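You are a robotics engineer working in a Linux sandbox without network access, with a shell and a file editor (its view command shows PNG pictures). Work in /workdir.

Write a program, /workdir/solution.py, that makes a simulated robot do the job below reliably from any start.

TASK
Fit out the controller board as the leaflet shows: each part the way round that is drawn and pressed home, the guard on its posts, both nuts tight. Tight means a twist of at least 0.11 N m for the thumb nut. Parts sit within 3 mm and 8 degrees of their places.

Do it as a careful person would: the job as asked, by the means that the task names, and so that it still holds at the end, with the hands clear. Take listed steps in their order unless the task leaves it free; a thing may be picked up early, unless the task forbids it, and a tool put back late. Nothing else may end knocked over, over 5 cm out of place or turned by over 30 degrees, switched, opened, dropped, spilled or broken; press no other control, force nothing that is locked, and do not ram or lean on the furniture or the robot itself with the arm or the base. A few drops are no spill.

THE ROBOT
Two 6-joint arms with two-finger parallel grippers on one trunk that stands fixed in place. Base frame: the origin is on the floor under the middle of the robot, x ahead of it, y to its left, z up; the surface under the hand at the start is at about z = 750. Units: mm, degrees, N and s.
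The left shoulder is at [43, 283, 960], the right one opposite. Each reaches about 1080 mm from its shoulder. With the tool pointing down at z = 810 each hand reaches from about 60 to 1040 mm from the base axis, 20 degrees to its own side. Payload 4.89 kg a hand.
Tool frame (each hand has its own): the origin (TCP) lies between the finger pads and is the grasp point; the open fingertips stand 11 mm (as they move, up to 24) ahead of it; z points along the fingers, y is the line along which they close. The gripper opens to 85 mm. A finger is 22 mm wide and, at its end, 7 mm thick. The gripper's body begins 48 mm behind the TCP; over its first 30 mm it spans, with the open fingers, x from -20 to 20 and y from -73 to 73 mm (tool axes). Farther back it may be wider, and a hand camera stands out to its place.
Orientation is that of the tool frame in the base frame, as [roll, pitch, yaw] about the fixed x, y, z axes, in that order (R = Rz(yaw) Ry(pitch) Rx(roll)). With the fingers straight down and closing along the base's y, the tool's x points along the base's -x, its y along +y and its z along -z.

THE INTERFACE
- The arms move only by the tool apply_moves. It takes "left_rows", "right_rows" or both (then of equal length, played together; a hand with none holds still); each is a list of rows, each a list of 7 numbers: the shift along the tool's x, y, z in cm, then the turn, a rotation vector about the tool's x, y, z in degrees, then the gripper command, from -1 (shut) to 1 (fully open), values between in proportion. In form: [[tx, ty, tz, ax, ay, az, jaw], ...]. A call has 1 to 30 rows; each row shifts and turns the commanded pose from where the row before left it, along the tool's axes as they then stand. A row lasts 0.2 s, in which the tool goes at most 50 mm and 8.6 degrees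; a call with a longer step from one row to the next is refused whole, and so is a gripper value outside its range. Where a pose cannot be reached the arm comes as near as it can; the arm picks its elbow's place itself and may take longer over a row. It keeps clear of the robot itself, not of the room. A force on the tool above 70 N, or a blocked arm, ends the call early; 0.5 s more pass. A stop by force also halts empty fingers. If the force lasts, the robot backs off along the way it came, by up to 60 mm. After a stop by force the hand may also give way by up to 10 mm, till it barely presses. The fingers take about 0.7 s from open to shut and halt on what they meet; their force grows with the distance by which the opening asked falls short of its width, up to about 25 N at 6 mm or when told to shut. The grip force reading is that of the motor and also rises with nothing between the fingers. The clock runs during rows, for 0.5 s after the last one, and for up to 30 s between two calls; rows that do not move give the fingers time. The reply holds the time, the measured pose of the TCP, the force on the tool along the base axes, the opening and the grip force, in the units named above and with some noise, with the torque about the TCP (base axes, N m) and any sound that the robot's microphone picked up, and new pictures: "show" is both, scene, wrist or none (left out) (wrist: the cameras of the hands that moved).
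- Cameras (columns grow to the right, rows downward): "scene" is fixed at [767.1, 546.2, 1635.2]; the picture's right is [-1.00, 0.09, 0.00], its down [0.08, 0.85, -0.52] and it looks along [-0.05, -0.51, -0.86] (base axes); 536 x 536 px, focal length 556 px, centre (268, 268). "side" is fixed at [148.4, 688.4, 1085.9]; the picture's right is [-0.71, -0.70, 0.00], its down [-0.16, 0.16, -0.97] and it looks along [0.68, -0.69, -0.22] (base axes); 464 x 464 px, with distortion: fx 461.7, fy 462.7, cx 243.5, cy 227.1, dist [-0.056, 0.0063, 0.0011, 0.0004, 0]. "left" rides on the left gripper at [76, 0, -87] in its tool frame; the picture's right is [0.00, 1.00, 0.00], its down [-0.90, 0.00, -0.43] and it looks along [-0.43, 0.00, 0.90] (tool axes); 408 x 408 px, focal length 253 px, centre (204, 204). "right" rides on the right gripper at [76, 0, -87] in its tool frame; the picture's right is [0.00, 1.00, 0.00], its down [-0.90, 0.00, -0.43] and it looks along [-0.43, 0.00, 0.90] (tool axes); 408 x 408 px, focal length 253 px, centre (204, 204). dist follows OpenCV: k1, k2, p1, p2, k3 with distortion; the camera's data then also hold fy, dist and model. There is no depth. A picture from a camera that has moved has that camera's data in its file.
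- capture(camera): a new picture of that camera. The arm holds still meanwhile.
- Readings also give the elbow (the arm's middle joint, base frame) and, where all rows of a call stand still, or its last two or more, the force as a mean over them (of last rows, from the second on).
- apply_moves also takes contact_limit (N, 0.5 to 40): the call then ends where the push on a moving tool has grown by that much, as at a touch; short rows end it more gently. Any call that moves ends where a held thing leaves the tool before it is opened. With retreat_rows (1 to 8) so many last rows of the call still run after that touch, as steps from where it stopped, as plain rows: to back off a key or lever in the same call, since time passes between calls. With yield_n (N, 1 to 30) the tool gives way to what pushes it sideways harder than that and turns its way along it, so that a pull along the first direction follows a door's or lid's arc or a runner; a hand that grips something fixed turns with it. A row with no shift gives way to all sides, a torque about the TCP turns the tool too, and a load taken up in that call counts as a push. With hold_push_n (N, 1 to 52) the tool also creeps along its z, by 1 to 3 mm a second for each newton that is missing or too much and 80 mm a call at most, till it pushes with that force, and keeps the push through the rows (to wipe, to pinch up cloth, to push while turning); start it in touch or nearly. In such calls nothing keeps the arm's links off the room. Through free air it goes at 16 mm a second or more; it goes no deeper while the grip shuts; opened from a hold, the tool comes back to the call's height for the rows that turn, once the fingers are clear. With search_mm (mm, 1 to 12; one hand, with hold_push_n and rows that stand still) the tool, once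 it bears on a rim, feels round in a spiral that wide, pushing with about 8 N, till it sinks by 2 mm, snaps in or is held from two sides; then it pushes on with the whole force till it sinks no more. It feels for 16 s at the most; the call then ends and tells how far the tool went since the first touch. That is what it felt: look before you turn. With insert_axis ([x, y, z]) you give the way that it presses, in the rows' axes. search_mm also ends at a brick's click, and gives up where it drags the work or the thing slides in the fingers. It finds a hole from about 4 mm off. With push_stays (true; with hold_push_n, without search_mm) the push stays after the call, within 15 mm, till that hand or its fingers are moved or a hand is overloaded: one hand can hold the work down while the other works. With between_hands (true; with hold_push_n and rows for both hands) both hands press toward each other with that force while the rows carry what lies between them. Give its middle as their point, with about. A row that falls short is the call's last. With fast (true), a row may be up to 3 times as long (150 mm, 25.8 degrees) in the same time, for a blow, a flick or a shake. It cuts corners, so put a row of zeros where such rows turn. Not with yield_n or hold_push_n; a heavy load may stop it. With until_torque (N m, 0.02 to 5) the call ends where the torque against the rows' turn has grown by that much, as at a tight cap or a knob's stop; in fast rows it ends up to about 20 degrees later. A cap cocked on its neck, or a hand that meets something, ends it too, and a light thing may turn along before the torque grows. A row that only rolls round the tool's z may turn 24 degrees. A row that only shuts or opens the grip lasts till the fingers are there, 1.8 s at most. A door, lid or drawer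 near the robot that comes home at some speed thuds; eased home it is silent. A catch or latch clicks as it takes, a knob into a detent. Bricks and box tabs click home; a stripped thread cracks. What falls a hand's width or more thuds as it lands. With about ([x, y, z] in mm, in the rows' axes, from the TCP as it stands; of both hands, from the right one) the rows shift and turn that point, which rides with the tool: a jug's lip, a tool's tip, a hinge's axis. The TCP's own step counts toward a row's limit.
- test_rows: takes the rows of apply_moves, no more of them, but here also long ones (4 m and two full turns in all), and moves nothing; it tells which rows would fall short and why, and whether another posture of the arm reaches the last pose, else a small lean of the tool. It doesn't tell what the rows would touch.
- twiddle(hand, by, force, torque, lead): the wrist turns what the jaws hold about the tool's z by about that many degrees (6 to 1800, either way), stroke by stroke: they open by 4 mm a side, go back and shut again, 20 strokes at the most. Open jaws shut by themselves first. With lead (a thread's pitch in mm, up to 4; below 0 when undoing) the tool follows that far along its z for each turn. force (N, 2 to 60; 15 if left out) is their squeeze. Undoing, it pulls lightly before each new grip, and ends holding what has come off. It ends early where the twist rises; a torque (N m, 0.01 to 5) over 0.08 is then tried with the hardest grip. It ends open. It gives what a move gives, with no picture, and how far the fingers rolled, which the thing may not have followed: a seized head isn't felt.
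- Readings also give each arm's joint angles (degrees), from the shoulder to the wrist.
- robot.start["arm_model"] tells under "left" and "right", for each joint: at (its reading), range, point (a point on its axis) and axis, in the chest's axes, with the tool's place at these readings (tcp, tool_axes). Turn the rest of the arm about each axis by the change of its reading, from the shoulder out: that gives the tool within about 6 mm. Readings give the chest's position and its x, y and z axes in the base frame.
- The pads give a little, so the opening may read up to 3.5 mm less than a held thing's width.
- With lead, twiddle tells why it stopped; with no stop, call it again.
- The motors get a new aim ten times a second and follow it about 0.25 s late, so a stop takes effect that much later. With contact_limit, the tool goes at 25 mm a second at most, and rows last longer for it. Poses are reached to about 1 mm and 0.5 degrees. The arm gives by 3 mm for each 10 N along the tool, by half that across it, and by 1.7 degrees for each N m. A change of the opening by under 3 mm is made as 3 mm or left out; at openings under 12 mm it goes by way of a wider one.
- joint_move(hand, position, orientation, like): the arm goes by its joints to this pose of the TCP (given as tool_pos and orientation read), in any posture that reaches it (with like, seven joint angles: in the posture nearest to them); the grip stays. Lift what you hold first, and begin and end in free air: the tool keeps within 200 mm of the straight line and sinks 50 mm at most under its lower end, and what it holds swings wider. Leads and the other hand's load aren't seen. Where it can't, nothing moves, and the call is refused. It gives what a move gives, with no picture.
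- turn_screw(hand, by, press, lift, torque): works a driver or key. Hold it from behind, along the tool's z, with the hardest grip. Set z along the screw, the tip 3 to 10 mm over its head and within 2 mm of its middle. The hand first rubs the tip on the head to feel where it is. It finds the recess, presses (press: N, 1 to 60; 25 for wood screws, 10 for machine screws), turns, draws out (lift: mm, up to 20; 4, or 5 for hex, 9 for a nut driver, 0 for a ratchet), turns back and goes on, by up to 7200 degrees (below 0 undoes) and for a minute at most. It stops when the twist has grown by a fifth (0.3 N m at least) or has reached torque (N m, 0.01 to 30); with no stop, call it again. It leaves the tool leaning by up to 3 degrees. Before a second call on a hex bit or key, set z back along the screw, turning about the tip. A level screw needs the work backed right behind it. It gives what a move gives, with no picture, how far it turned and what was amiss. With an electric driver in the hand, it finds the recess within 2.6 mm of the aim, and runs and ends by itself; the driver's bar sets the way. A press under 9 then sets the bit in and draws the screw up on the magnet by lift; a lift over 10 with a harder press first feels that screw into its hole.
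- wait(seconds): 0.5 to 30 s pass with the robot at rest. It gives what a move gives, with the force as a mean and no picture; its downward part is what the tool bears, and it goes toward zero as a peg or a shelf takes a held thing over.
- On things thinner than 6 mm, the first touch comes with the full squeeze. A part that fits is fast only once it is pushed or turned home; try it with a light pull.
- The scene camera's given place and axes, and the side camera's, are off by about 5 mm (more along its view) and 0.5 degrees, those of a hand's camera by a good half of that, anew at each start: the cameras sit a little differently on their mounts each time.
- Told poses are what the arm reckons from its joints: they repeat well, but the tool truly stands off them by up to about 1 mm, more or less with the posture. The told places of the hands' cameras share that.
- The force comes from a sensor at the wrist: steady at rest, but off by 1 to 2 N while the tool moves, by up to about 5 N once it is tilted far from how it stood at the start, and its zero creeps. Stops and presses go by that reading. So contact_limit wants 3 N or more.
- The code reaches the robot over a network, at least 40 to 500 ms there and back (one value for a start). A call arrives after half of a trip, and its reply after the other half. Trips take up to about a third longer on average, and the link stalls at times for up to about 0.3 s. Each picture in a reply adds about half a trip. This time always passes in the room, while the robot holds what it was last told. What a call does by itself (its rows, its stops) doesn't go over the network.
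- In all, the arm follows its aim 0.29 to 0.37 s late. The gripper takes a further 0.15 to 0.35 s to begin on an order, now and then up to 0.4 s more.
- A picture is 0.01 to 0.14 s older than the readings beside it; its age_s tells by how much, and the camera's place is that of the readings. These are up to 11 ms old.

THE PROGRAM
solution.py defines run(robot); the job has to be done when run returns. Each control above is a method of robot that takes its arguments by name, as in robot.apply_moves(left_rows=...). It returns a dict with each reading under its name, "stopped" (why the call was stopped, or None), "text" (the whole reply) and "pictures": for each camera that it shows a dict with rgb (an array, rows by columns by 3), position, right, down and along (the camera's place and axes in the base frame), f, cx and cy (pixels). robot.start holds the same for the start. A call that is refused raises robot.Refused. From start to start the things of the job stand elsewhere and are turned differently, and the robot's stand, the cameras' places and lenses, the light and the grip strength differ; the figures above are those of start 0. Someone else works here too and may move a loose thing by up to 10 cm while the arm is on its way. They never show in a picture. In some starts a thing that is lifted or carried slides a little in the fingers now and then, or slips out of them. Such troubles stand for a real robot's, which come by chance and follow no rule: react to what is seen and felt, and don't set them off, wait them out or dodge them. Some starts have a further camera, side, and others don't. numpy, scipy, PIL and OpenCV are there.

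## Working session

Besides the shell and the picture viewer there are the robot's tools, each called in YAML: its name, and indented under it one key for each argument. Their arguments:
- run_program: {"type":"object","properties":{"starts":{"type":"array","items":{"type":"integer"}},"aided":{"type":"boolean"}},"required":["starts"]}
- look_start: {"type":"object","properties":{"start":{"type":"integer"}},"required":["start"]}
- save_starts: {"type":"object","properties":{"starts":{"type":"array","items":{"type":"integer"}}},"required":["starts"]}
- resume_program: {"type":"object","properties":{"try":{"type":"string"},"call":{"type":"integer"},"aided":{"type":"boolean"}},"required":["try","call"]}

Start 0 reads:
time: 0.0
left_tool_pos: [565.6, 221.8, 1080.9]
left_orientation: [-180.0, 0.0, 180.0]
left_wrist_force: [0.0, 0.0, 0.0]
left_moment: [0.0, 0.0, 0.0]
left_width: 85.2
left_gripper_force: 0.0
left_joint angles: [7.1, 5.3, 0.0, 93.6, 98.8, 90.0, 7.1]
left_elbow: [98.0, 407.9, 1383.1]
right_tool_pos: [679.2, -311.4, 1077.2]
right_orientation: [-180.0, 0.0, -180.0]
right_wrist_force: [0.0, 0.0, 0.0]
right_moment: [0.0, 0.0, 0.0]
right_width: 85.2
right_gripper_force: 0.1
right_joint angles: [-2.3, 17.1, 0.0, 79.8, 96.9, 90.0, -2.3]
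right_elbow: [185.1, -418.1, 1365.9]
chest position: [0.1, -0.2, 960.0]
chest axes: [[1.0, -0.0002, 0.0], [0.0002, 1.0, 0.0], [0.0, 0.0, 1.0]]
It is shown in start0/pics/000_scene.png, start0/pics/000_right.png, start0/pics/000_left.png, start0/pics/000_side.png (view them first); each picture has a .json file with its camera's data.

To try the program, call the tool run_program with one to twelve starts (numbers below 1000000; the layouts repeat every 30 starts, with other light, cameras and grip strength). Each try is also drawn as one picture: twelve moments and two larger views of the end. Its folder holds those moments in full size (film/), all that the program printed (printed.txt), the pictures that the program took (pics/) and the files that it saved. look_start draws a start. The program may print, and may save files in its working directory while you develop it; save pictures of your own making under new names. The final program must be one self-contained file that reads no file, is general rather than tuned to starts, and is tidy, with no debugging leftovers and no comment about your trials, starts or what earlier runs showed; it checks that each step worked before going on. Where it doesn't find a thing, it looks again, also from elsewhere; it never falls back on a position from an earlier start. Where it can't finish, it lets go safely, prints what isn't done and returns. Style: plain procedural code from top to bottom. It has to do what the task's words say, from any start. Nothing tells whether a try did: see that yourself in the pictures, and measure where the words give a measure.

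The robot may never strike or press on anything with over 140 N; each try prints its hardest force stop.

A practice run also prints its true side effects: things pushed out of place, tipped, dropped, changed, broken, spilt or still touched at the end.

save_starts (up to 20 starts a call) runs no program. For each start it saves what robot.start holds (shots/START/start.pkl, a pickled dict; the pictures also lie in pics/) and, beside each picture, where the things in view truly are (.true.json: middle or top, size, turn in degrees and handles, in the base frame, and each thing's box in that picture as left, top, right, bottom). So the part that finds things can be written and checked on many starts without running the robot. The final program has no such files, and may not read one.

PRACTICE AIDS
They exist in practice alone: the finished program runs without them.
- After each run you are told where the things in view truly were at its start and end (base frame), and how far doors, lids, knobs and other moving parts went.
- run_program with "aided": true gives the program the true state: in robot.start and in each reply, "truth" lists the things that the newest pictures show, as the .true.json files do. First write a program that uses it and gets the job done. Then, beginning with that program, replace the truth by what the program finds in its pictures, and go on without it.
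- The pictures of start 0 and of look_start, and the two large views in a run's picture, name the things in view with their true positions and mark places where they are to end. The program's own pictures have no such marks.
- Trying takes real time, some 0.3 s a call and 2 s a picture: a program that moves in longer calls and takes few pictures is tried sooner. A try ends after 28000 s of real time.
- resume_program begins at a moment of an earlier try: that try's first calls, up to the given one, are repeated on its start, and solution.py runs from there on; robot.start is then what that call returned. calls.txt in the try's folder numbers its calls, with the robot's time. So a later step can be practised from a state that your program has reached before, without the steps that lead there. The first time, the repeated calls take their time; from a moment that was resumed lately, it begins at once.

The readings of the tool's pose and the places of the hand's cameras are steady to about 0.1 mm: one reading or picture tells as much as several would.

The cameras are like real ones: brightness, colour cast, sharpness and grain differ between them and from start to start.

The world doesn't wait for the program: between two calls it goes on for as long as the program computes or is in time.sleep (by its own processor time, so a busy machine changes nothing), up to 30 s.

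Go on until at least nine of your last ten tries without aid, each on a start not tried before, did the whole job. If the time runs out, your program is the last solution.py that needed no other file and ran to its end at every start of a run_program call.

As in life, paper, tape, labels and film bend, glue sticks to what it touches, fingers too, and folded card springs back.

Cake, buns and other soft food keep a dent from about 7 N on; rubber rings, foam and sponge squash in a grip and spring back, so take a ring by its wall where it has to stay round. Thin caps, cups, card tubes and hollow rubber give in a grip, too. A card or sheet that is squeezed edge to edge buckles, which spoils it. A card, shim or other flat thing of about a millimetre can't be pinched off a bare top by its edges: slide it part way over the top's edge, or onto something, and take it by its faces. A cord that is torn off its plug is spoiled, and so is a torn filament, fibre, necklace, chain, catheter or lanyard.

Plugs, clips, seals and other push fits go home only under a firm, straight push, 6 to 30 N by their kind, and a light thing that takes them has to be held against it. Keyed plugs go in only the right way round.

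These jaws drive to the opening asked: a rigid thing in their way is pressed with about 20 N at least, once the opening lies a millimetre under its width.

```bash
cd /workdir; ls -laR . | head -60; for f in start0/pics/*.json; do echo $f; cat $f; echo; done; nproc; free -g; python3 -V
```

```text
.:
total 16
drwxr-xr-x  4 agent agent 4096 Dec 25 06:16 .
drwxr-xr-x 22 root  root  4096 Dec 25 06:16 ..
drwxr-xr-x  2 agent agent 4096 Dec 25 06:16 pics
drwxr-xr-x  3 agent agent 4096 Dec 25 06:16 start0

./pics:
total 8
drwxr-xr-x 2 agent agent 4096 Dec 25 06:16 .
drwxr-xr-x 4 agent agent 4096 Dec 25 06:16 ..

./start0:
total 12
drwxr-xr-x 3 agent agent 4096 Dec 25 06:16 .
drwxr-xr-x 4 agent agent 4096 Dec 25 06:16 ..
drwxr-xr-x 2 agent agent 4096 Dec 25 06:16 pics

./start0/pics:
total 1188
drwxr-xr-x 2 agent agent   4096 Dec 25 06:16 .
drwxr-xr-x 3 agent agent   4096 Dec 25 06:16 ..
-rw-r--r-- 1 agent agent    193 Jan  1  1970 000_left.json
-rw-r--r-- 1 agent agent 223302 Jan  1  1970 000_left.png
-rw-r--r-- 1 agent agent    194 Jan  1  1970 000_right.json
-rw-r--r-- 1 agent agent 204885 Jan  1  1970 000_right.png
-rw-r--r-- 1 agent agent    196 Jan  1  1970 000_scene.json
-rw-r--r-- 1 agent agent 444608 Jan  1  1970 000_scene.png
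-rw-r--r-- 1 agent agent    272 Jan  1  1970 000_side.json
-rw-r--r-- 1 agent agent 310089 Jan  1  1970 000_side.png
start0/pics/000_left.json
{"position": [489.6, 221.8, 1168.0], "right": [-0.0005, 1.0, 0.0004], "down": [0.9032, 0.0002, 0.4294], "along": [0.4294, 0.0006, -0.9032], "f": 253.4, "cx": 204.0, "cy": 204.0, "age_s": 0.055}
start0/pics/000_right.json
{"position": [603.1, -310.6, 1163.5], "right": [0.0003, 1.0, 0.0008], "down": [0.9032, -0.0006, 0.4293], "along": [0.4293, 0.0007, -0.9032], "f": 253.4, "cx": 204.0, "cy": 204.0, "age_s": 0.047}
start0/pics/000_scene.json
{"position": [767.1, 546.2, 1635.2], "right": [-0.9957, 0.0923, 0.0], "down": [0.0791, 0.8527, -0.5164], "along": [-0.0477, -0.5142, -0.8564], "f": 556.1, "cx": 268.0, "cy": 268.0, "age_s": 0.045}
start0/pics/000_side.json
{"position": [148.4, 688.4, 1085.9], "right": [-0.7118, -0.7024, 0.0], "down": [-0.1562, 0.1582, -0.975], "along": [0.6848, -0.694, -0.2223], "f": 461.7, "cx": 243.5, "cy": 227.1, "fy": 462.7, "dist": [-0.056, 0.0063, 0.0011, 0.0004, 0], "model": "radial", "age_s": 0.039}
2
               total        used        free      shared  buff/cache   available
Mem:               3           0           3           0           0           3
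Swap:              0           0           0
Python 3.13.15
```

View /workdir/start0/pics/000_scene.png

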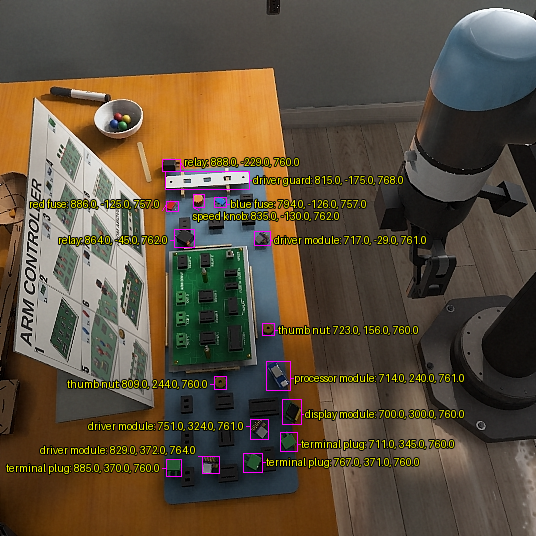

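View /workdir/start0/pics/000_right.png

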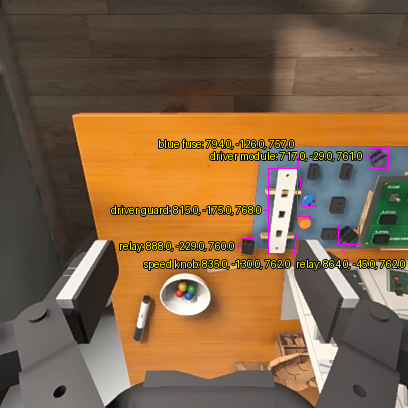

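View /workdir/start0/pics/000_left.png

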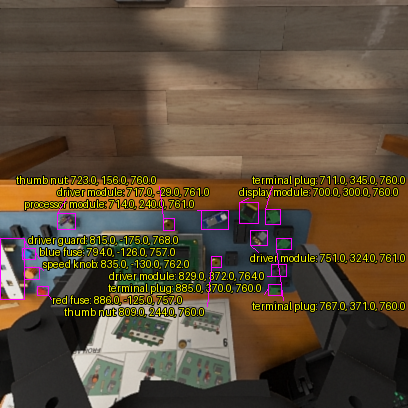

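View /workdir/start0/pics/000_side.png

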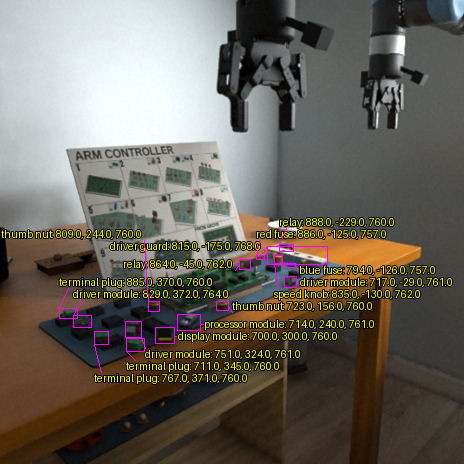

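save_starts:
  starts: [0,1,2,3,4,5,6,7,8,9,10,11,12,13,14,15,16,17,18,19]

```text
shots/0: start.pkl, pics/000_scene.true.json, pics/000_right.true.json, pics/000_left.true.json, pics/000_side.true.json
shots/1: start.pkl, pics/000_scene.true.json, pics/000_right.true.json, pics/000_left.true.json, pics/000_side.true.json
shots/2: start.pkl, pics/000_scene.true.json, pics/000_right.true.json, pics/000_left.true.json, pics/000_side.true.json
shots/3: start.pkl, pics/000_scene.true.json, pics/000_right.true.json, pics/000_left.true.json, pics/000_side.true.json
shots/4: start.pkl, pics/000_scene.true.json, pics/000_right.true.json, pics/000_left.true.json, pics/000_side.true.json
shots/5: start.pkl, pics/000_scene.true.json, pics/000_right.true.json, pics/000_left.true.json, pics/000_side.true.json
shots/6: start.pkl, pics/000_scene.true.json, pics/000_right.true.json, pics/000_left.true.json, pics/000_side.true.json
shots/7: start.pkl, pics/000_scene.true.json, pics/000_right.true.json, pics/000_left.true.json, pics/000_side.true.json
shots/8: start.pkl, pics/000_scene.true.json, pics/000_right.true.json, pics/000_left.true.json, pics/000_side.true.json
shots/9: start.pkl, pics/000_scene.true.json, pics/000_right.true.json, pics/000_left.true.json, pics/000_side.true.json
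shots/10: start.pkl, pics/000_scene.true.json, pics/000_right.true.json, pics/000_left.true.json, pics/000_side.true.json
shots/11: start.pkl, pics/000_scene.true.json, pics/000_right.true.json, pics/000_left.true.json, pics/000_side.true.json
shots/12: start.pkl, pics/000_scene.true.json, pics/000_right.true.json, pics/000_left.true.json, pics/000_side.true.json
shots/13: start.pkl, pics/000_scene.true.json, pics/000_right.true.json, pics/000_left.true.json, pics/000_side.true.json
shots/14: start.pkl, pics/000_scene.true.json, pics/000_right.true.json, pics/000_left.true.json, pics/000_side.true.json
shots/15: start.pkl, pics/000_scene.true.json, pics/000_right.true.json, pics/000_left.true.json, pics/000_side.true.json
shots/16: start.pkl, pics/000_scene.true.json, pics/000_right.true.json, pics/000_left.true.json, pics/000_side.true.json
shots/17: start.pkl, pics/000_scene.true.json, pics/000_right.true.json, pics/000_left.true.json, pics/000_side.true.json
shots/18: start.pkl, pics/000_scene.true.json, pics/000_right.true.json, pics/000_left.true.json, pics/000_side.true.json
shots/19: start.pkl, pics/000_scene.true.json, pics/000_right.true.json, pics/000_left.true.json, pics/000_side.true.json
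```

save_starts:
  starts: [20,21,22,23,24,25,26,27,28,29]

```text
shots/20: start.pkl, pics/000_scene.true.json, pics/000_right.true.json, pics/000_left.true.json, pics/000_side.true.json
shots/21: start.pkl, pics/000_scene.true.json, pics/000_right.true.json, pics/000_left.true.json, pics/000_side.true.json
shots/22: start.pkl, pics/000_scene.true.json, pics/000_right.true.json, pics/000_left.true.json, pics/000_side.true.json
shots/23: start.pkl, pics/000_scene.true.json, pics/000_right.true.json, pics/000_left.true.json, pics/000_side.true.json
shots/24: start.pkl, pics/000_scene.true.json, pics/000_right.true.json, pics/000_left.true.json, pics/000_side.true.json
shots/25: start.pkl, pics/000_scene.true.json, pics/000_right.true.json, pics/000_left.true.json, pics/000_side.true.json
shots/26: start.pkl, pics/000_scene.true.json, pics/000_right.true.json, pics/000_left.true.json, pics/000_side.true.json
shots/27: start.pkl, pics/000_scene.true.json, pics/000_right.true.json, pics/000_left.true.json, pics/000_side.true.json
shots/28: start.pkl, pics/000_scene.true.json, pics/000_right.true.json, pics/000_left.true.json, pics/000_side.true.json
shots/29: start.pkl, pics/000_scene.true.json, pics/000_right.true.json, pics/000_left.true.json, pics/000_side.true.json
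```

```bash
cd /workdir; ls shots/0 shots/0/pics; cat shots/0/pics/000_scene.true.json; echo; python3 -c "
import pickle
d=pickle.load(open('shots/0/start.pkl','rb'))
for k,v in d.items():
    if k=='pictures':
        for c,p in v.items(): print(c,{a:(b.shape if hasattr(b,'shape') else b) for a,b in p.items()})
    else: print(k,v)
"; pip list 2>/dev/null
```

```text
shots/0:
pics
start.pkl

shots/0/pics:
000_left.json
000_left.png
000_left.true.json
000_right.json
000_right.png
000_right.true.json
000_scene.json
000_scene.png
000_scene.true.json
000_side.json
000_side.png
000_side.true.json
{"time_s": 0.0, "things": [{"name": "driver guard", "centre": [815.0, -175.0, 768.0], "size": [166.0, 30.0, 4.0], "yaw": 0.0, "tilt": 0, "foot_top_z": [766.0, 770.0], "box": [165, 171, 249, 189]}, {"name": "processor module", "centre": [714.0, 240.0, 761.0], "size": [45.0, 19.0, 14.0], "yaw": -64.0, "tilt": 0, "foot_top_z": [754.0, 768.0], "box": [266, 361, 290, 390]}, {"name": "display module", "centre": [700.0, 300.0, 760.0], "size": [28.0, 28.0, 15.0], "yaw": 61.0, "tilt": 33, "foot_top_z": [745.0, 776.0], "box": [282, 399, 301, 424]}, {"name": "driver module", "centre": [717.0, -29.0, 761.0], "size": [16.0, 21.0, 23.0], "yaw": 35.0, "tilt": 103, "foot_top_z": [751.0, 772.0], "box": [254, 231, 270, 245]}, {"name": "driver module", "centre": [751.0, 324.0, 761.0], "size": [16.0, 21.0, 23.0], "yaw": 137.0, "tilt": 103, "foot_top_z": [751.0, 772.0], "box": [250, 419, 268, 439]}, {"name": "driver module", "centre": [829.0, 372.0, 764.0], "size": [16.0, 21.0, 23.0], "yaw": 24.0, "tilt": 103, "foot_top_z": [751.0, 777.0], "box": [202, 456, 219, 473]}, {"name": "terminal plug", "centre": [885.0, 370.0, 760.0], "size": [20.0, 12.0, 23.0], "yaw": -6.0, "tilt": 90, "foot_top_z": [754.0,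 766.0], "box": [166, 459, 181, 476]}, {"name": "terminal plug", "centre": [711.0, 345.0, 760.0], "size": [20.0, 12.0, 23.0], "yaw": -155.0, "tilt": 90, "foot_top_z": [754.0, 766.0], "box": [280, 432, 297, 451]}, {"name": "terminal plug", "centre": [767.0, 371.0, 760.0], "size": [20.0, 12.0, 23.0], "yaw": -121.0, "tilt": 90, "foot_top_z": [754.0, 766.0], "box": [243, 453, 262, 472]}, {"name": "red fuse", "centre": [886.0, -125.0, 757.0], "size": [6.0, 19.0, 19.0], "yaw": 28.0, "tilt": 90, "foot_top_z": [754.0, 759.0], "box": [166, 201, 178, 211]}, {"name": "blue fuse", "centre": [794.0, -126.0, 757.0], "size": [6.0, 19.0, 19.0], "yaw": 20.0, "tilt": 90, "foot_top_z": [754.0, 759.0], "box": [214, 197, 226, 207]}, {"name": "relay", "centre": [864.0, -45.0, 762.0], "size": [23.0, 16.0, 35.0], "yaw": -127.0, "tilt": 90, "foot_top_z": [754.0, 769.0], "box": [174, 229, 194, 247]}, {"name": "relay", "centre": [888.0, -229.0, 760.0], "size": [23.0, 16.0, 35.0], "yaw": 86.0, "tilt": 91, "foot_top_z": [750.0, 770.0], "box": [162, 159, 180, 171]}, {"name": "speed knob", "centre": [835.0, -130.0, 762.0], "size": [20.0, 20.0, 16.0], "yaw": 116.0, "tilt": 0, "foot_top_z": [754.0, 770.0], "box": [193, 194, 204, 207]}, {"name": "thumb nut", "centre": [809.0, 244.0, 760.0], "size": [20.0, 20.0, 12.0], "yaw": -47.0, "tilt": 0, "foot_top_z": [754.0, 766.0], "box": [214, 376, 226, 389]}, {"name": "thumb nut", "centre": [723.0, 156.0, 760.0], "size": [20.0, 20.0, 12.0], "yaw": -15.0, "tilt": 0, "foot_top_z": [754.0, 766.0], "box": [262, 323, 274, 335]}]}
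stopped None
text time: 0.0
left_tool_pos: [565.6, 221.8, 1080.9]
left_orientation: [-180.0, 0.0, 180.0]
left_wrist_force: [0.0, 0.0, 0.0]
left_moment: [0.0, 0.0, 0.0]
left_width: 85.2
left_gripper_force: 0.0
left_joint angles: [7.1, 5.3, 0.0, 93.6, 98.8, 90.0, 7.1]
left_elbow: [98.0, 407.9, 1383.1]
right_tool_pos: [679.2, -311.4, 1077.2]
right_orientation: [-180.0, 0.0, -180.0]
right_wrist_force: [0.0, 0.0, 0.0]
right_moment: [0.0, 0.0, 0.0]
right_width: 85.2
right_gripper_force: 0.1
right_joint angles: [-2.3, 17.1, 0.0, 79.8, 96.9, 90.0, -2.3]
right_elbow: [185.1, -418.1, 1365.9]
chest position: [0.1, -0.2, 960.0]
chest axes: [[1.0, -0.0002, 0.0], [0.0002, 1.0, 0.0], [0.0, 0.0, 1.0]]
time 0.0
left_tool_pos [565.6, 221.8, 1080.9]
left_orientation [-180.0, 0.0, 180.0]
left_wrist_force [0.0, 0.0, 0.0]
left_moment [0.0, 0.0, 0.0]
left_width 85.2
left_gripper_force 0.0
left_joint angles [7.1, 5.3, 0.0, 93.6, 98.8, 90.0, 7.1]
left_elbow [98.0, 407.9, 1383.1]
right_tool_pos [679.2, -311.4, 1077.2]
right_orientation [-180.0, 0.0, -180.0]
right_wrist_force [0.0, 0.0, 0.0]
right_moment [0.0, 0.0, 0.0]
right_width 85.2
right_gripper_force 0.1
right_joint angles [-2.3, 17.1, 0.0, 79.8, 96.9, 90.0, -2.3]
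right_elbow [185.1, -418.1, 1365.9]
chest position [0.1, -0.2, 960.0]
chest axes [[1.0, -0.0002, 0.0], [0.0002, 1.0, 0.0], [0.0, 0.0, 1.0]]
scene {'position': (3,), 'right': (3,), 'down': (3,), 'along': (3,), 'f': 556.1, 'cx': 268.0, 'cy': 268.0, 'age_s': 0.045, 'rgb': (536, 536, 3)}
right {'position': (3,), 'right': (3,), 'down': (3,), 'along': (3,), 'f': 253.4, 'cx': 204.0, 'cy': 204.0, 'age_s': 0.047, 'rgb': (408, 408, 3)}
left {'position': (3,), 'right': (3,), 'down': (3,), 'along': (3,), 'f': 253.4, 'cx': 204.0, 'cy': 204.0, 'age_s': 0.055, 'rgb': (408, 408, 3)}
side {'position': (3,), 'right': (3,), 'down': (3,), 'along': (3,), 'f': 461.7, 'cx': 243.5, 'cy': 227.1, 'fy': 462.7, 'dist': (5,), 'model': 'radial', 'age_s': 0.039, 'rgb': (464, 464, 3)}
arm_model {'left': {'at': [7.13, 5.26, 0.0, 93.57, 98.84, 90.0, 7.12], 'range': [[-170.0, 170.0], [-95.0, 112.0], [0.0, 0.0], [2.0, 164.0], [-66.0, 273.0], [-170.0, 170.0], [-175.0, 175.0]], 'point': [[60.0, 420.0, 0.0], [42.9, 283.1, 0.0], [42.9, 283.1, 0.0], [97.8, 408.2, 423.2], [482.1, 360.1, 363.0], [466.4, 234.1, 363.0], [565.6, 221.7, 263.0]], 'axis': [[0.0, 0.0, -1.0], [0.1241, 0.9923, 0.0], [0.0, 0.0, 0.0], [0.1241, 0.9923, 0.0], [-0.1241, -0.9923, 0.0], [0.9923, -0.1241, 0.0001], [-0.0001, 0.0, 1.0]], 'slides': [False, False, False, False, False, False, False], 'tcp': [565.6, 221.7, 121.0], 'tool_axes': [[-1.0, 0.0001, -0.0001], [0.0001, 1.0, 0.0], [0.0001, 0.0, -1.0]]}, 'right': {'at': [-2.34, 17.11, 0.0, 79.75, 96.86, 89.98, -2.32], 'range': [[-170.0, 170.0], [-95.0, 112.0], [0.0, 0.0], [2.0, 164.0], [-66.0, 273.0], [-170.0, 170.0], [-175.0, 175.0]], 'point': [[60.0, -420.0, 0.0], [65.6, -282.1, 0.0], [65.6, -282.1, 0.0], [185.2, -418.1, 406.2], [574.1, -434.0, 359.4], [579.3, -307.2, 359.4], [679.2, -311.2, 259.4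]], 'axis': [[0.0, 0.0, 1.0], [0.0409, 0.9992, 0.0], [0.0, 0.0, 0.0], [0.0409, 0.9992, 0.0], [-0.0409, -0.9992, 0.0], [-0.9992, 0.0409, 0.0], [0.0, 0.0004, -1.0]], 'slides': [False, False, False, False, False, False, False], 'tcp': [679.2, -311.1, 117.3], 'tool_axes': [[-1.0, 0.0005, 0.0], [0.0005, 1.0, 0.0004], [0.0, 0.0004, -1.0]]}}
```

look_start:
  start: 1

```text
time: 0.0
left_tool_pos: [691.5, 380.9, 1062.9]
left_orientation: [-180.0, 0.0, -180.0]
left_wrist_force: [0.0, 0.0, 0.0]
left_moment: [0.0, 0.0, 0.0]
left_width: 85.3
left_gripper_force: 0.1
left_joint angles: [-8.7, 17.9, 0.0, 80.8, 98.8, 90.0, -8.7]
left_elbow: [190.0, 433.1, 1364.1]
right_tool_pos: [668.7, -283.2, 1064.3]
right_orientation: [180.0, 0.0, 180.0]
right_wrist_force: [0.0, 0.0, 0.0]
right_moment: [0.0, 0.0, 0.0]
right_width: 85.3
right_gripper_force: 0.0
right_joint angles: [0.3, 16.7, 0.0, 82.2, 98.9, 90.0, 0.3]
right_elbow: [182.0, -412.1, 1367.1]
chest position: [-0.1, -0.2, 959.8]
chest axes: [[1.0, -0.0002, 0.0], [0.0002, 1.0, 0.0], [0.0, 0.0, 1.0]]
pictures: runs/003_start1/pics/000_scene.png, runs/003_start1/pics/000_right.png, runs/003_start1/pics/000_left.png, runs/003_start1/pics/000_side.png
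```

```bash
cd /workdir; python3 -c "
from PIL import Image
import pickle,numpy as np
for c,fn,rng in (('scene','a',range(0,12)),('scene','b',range(12,24)),('scene','c',range(24,30))):
    W=Image.new('RGB',(536*4,536*3))
    for j,i in enumerate(rng):
        d=pickle.load(open(f'shots/{i}/start.pkl','rb'))
        W.paste(Image.fromarray(d['pictures'][c]['rgb']),(536*(j%4),536*(j//4)))
    W.save(f'pics/m_{fn}.png')
for i in range(30):
    d=pickle.load(open(f'shots/{i}/start.pkl','rb'))
    p=d['pictures']
    print(i,d['left_tool_pos'],d['right_tool_pos'],{c:(p[c]['rgb'].shape[0],p[c]['f'],'dist' in p[c]) for c in p}, p['scene']['position'], d['chest position'])
"; python3 -c "
import importlib
for m in 'numpy scipy cv2 PIL torch sklearn skimage matplotlib numba mujoco jax'.split():
    try: print(m, importlib.import_module(m).__version__)
    except Exception as e: print(m,'no')
"; which gcc g++ cc clang
```

```text
0 [565.6, 221.8, 1080.9] [679.2, -311.4, 1077.2] {'scene': (536, 556.1, False), 'right': (408, 253.4, False), 'left': (408, 253.4, False), 'side': (464, 461.7, True)} [ 767.1  546.2 1635.2] [0.1, -0.2, 960.0]
1 [691.5, 380.9, 1062.9] [668.7, -283.2, 1064.3] {'scene': (536, 736.3, False), 'right': (408, 253.4, False), 'left': (408, 253.4, False), 'side': (464, 605.7, True)} [1278.5 -683.4 1699.1] [-0.1, -0.2, 959.8]
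2 [643.7, 260.9, 1087.3] [692.0, -254.5, 1032.5] {'scene': (536, 682.5, False), 'right': (408, 253.4, False), 'left': (408, 253.4, False), 'side': (464, 509.4, True)} [ 233.8 -599.3 1357.8] [-0.1, 0.0, 960.1]
3 [652.6, 266.0, 1048.8] [576.6, -380.9, 1068.3] {'scene': (536, 583.2, False), 'right': (408, 253.4, False), 'left': (408, 253.4, False), 'side': (464, 472.9, True)} [ 221.9  637.2 1371.4] [-0.0, 0.2, 960.1]
4 [537.3, 159.1, 995.2] [499.0, -349.5, 1043.4] {'scene': (536, 606.1, False), 'right': (408, 253.4, False), 'left': (408, 253.4, False), 'side': (464, 453.7, True)} [ 461.5 -499.  1636.4] [0.1, -0.1, 960.0]
5 [638.4, 329.4, 1005.1] [647.0, -264.7, 1073.0] {'scene': (536, 583.8, False), 'right': (408, 253.4, False), 'left': (408, 253.4, False), 'side': (464, 500.6, True)} [1022.9  525.1 1455.9] [-0.0, 0.1, 960.2]
6 [553.9, 335.2, 1002.2] [594.6, -184.0, 1049.5] {'scene': (536, 548.4, False), 'right': (408, 253.4, False), 'left': (408, 253.4, False), 'side': (464, 504.8, True)} [ 250.2 -234.6 1591.7] [-0.1, 0.0, 960.0]
7 [598.5, 270.9, 1069.6] [693.7, -408.9, 1024.3] {'scene': (536, 515.1, False), 'right': (408, 253.4, False), 'left': (408, 253.4, False), 'side': (464, 487.0, True)} [1076.8  483.9 1542. ] [0.1, -0.1, 959.8]
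8 [628.5, 182.7, 1023.5] [557.1, -361.0, 1005.3] {'scene': (536, 685.0, False), 'right': (408, 253.4, False), 'left': (408, 253.4, False), 'side': (464, 498.2, True)} [ 492.6 -722.5 1348.9] [-0.0, 0.0, 960.0]
9 [522.6, 203.2, 1010.4] [663.4, -287.4, 1070.3] {'scene': (536, 537.0, False), 'right': (408, 253.4, False), 'left': (408, 253.4, False), 'side': (464, 509.9, True)} [1091.   599.  1458.1] [-0.0, 0.1, 960.0]
10 [528.8, 187.1, 1052.0] [691.4, -347.8, 1033.0] {'scene': (536, 561.2, False), 'right': (408, 253.4, False), 'left': (408, 253.4, False), 'side': (464, 465.7, True)} [1077.3  456.7 1519.4] [-0.1, -0.1, 960.1]
11 [660.4, 268.9, 1068.4] [518.7, -211.0, 1077.8] {'scene': (536, 583.1, False), 'right': (408, 253.4, False), 'left': (408, 253.4, False), 'side': (464, 483.6, True)} [1139.7  296.6 1575.3] [0.2, 0.1, 959.9]
12 [583.8, 466.6, 998.8] [549.0, -113.6, 1077.3] {'scene': (536, 736.3, False), 'right': (408, 253.4, False), 'left': (408, 253.4, False), 'side': (464, 494.0, True)} [1070.8  990.6 1693.4] [-0.2, 0.2, 959.9]
13 [581.0, 250.1, 1086.6] [602.0, -165.3, 1009.2] {'scene': (536, 588.4, False), 'right': (408, 253.4, False), 'left': (408, 253.4, False), 'side': (464, 548.1, True)} [ 996.5 -155.6 1615.3] [-0.0, 0.2, 960.0]
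14 [535.2, 166.7, 1028.1] [707.5, -341.1, 1031.1] {'scene': (536, 568.5, False), 'right': (408, 253.4, False), 'left': (408, 253.4, False), 'side': (464, 519.7, True)} [ 218.3 -615.4 1338.9] [0.0, -0.1, 959.9]
15 [539.2, 154.2, 1049.0] [616.3, -301.6, 1079.8] {'scene': (536, 573.6, False), 'right': (408, 253.4, False), 'left': (408, 253.4, False), 'side': (464, 465.6, True)} [1104.5 -384.2 1605.3] [0.0, 0.1, 960.0]
16 [625.3, 151.9, 1024.8] [554.9, -363.1, 1032.3] {'scene': (536, 617.2, False), 'right': (408, 253.4, False), 'left': (408, 253.4, False), 'side': (464, 573.7, True)} [ 381.1  688.1 1403.3] [0.1, 0.1, 959.9]
17 [630.9, 315.2, 1036.5] [546.2, -125.5, 1016.2] {'scene': (536, 665.0, False), 'right': (408, 253.4, False), 'left': (408, 253.4, False), 'side': (464, 492.7, True)} [ 506.4 -420.5 1580. ] [-0.0, 0.1, 960.1]
18 [601.3, 330.2, 1008.5] [636.9, -234.4, 995.6] {'scene': (536, 573.8, False), 'right': (408, 253.4, False), 'left': (408, 253.4, False), 'side': (464, 605.7, True)} [1165.4 -271.1 1558.4] [-0.0, -0.0, 959.9]
19 [520.5, 289.8, 1005.1] [552.3, -231.7, 1029.9] {'scene': (536, 552.3, False), 'right': (408, 253.4, False), 'left': (408, 253.4, False), 'side': (464, 570.5, True)} [1126.1  125.5 1589.6] [-0.3, -0.1, 960.1]
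20 [552.6, 93.6, 1074.7] [557.3, -287.7, 999.6] {'scene': (536, 621.6, False), 'right': (408, 253.4, False), 'left': (408, 253.4, False), 'side': (464, 605.7, True)} [ 349.9  675.5 1366.1] [0.3, -0.0, 960.1]
21 [576.9, 158.9, 1080.5] [660.5, -340.1, 994.9] {'scene': (536, 589.0, False), 'right': (408, 253.4, False), 'left': (408, 253.4, False), 'side': (464, 605.7, True)} [1195.2 -199.7 1555.4] [0.1, -0.1, 960.0]
22 [542.8, 362.9, 1033.6] [636.3, -82.2, 1010.7] {'scene': (536, 736.3, False), 'right': (408, 253.4, False), 'left': (408, 253.4, False), 'side': (464, 496.5, True)} [1083.7 -681.5 1660.3] [0.2, 0.0, 959.9]
23 [644.1, 297.9, 1083.2] [576.3, -237.8, 1092.0] {'scene': (536, 556.8, False), 'right': (408, 253.4, False), 'left': (408, 253.4, False), 'side': (464, 545.0, True)} [ 968.8  638.7 1396.3] [0.0, 0.1, 959.9]
24 [704.0, 345.7, 1010.1] [567.9, -217.4, 1086.8] {'scene': (536, 546.0, False), 'right': (408, 253.4, False), 'left': (408, 253.4, False), 'side': (464, 523.7, True)} [1101.6  504.9 1500.9] [-0.1, -0.0, 959.9]
25 [615.3, 352.2, 1085.5] [545.6, -131.9, 1049.0] {'scene': (536, 588.6, False), 'right': (408, 253.4, False), 'left': (408, 253.4, False), 'side': (464, 605.7, True)} [ 592.6 -391.  1568.9] [0.0, -0.0, 960.0]
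26 [512.3, 306.0, 1087.5] [513.7, -225.0, 1077.8] {'scene': (536, 661.7, False), 'right': (408, 253.4, False), 'left': (408, 253.4, False), 'side': (464, 599.4, True)} [ 442.8  623.1 1525. ] [0.0, 0.0, 960.1]
27 [544.9, 132.6, 1091.4] [598.8, -287.9, 1067.7] {'scene': (536, 736.3, False), 'right': (408, 253.4, False), 'left': (408, 253.4, False), 'side': (464, 479.3, True)} [ 249.6  926.4 1675.7] [-0.1, -0.0, 960.1]
28 [533.3, 314.9, 1002.5] [530.4, -182.0, 1086.3] {'scene': (536, 736.3, False), 'right': (408, 253.4, False), 'left': (408, 253.4, False), 'side': (464, 511.8, True)} [1233.8  813.8 1627.1] [-0.1, 0.0, 959.9]
29 [525.5, 193.9, 1091.9] [544.3, -308.4, 1020.5] {'scene': (536, 623.3, False), 'right': (408, 253.4, False), 'left': (408, 253.4, False), 'side': (464, 605.7, True)} [ 329.   687.8 1342.5] [0.1, -0.2, 960.0]
numpy 2.3.5
scipy 1.16.1
cv2 4.12.0
PIL 12.3.0
torch no
sklearn no
skimage no
matplotlib no
numba no
mujoco 3.10.0
jax nowhich: no gcc in (/usr/local/sbin:/usr/local/bin:/usr/sbin:/usr/bin:/sbin:/bin)
which: no g++ in (/usr/local/sbin:/usr/local/bin:/usr/sbin:/usr/bin:/sbin:/bin)
which: no cc in (/usr/local/sbin:/usr/local/bin:/usr/sbin:/usr/bin:/sbin:/bin)
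which: no clang in (/usr/local/sbin:/usr/local/bin:/usr/sbin:/usr/bin:/sbin:/bin)
```

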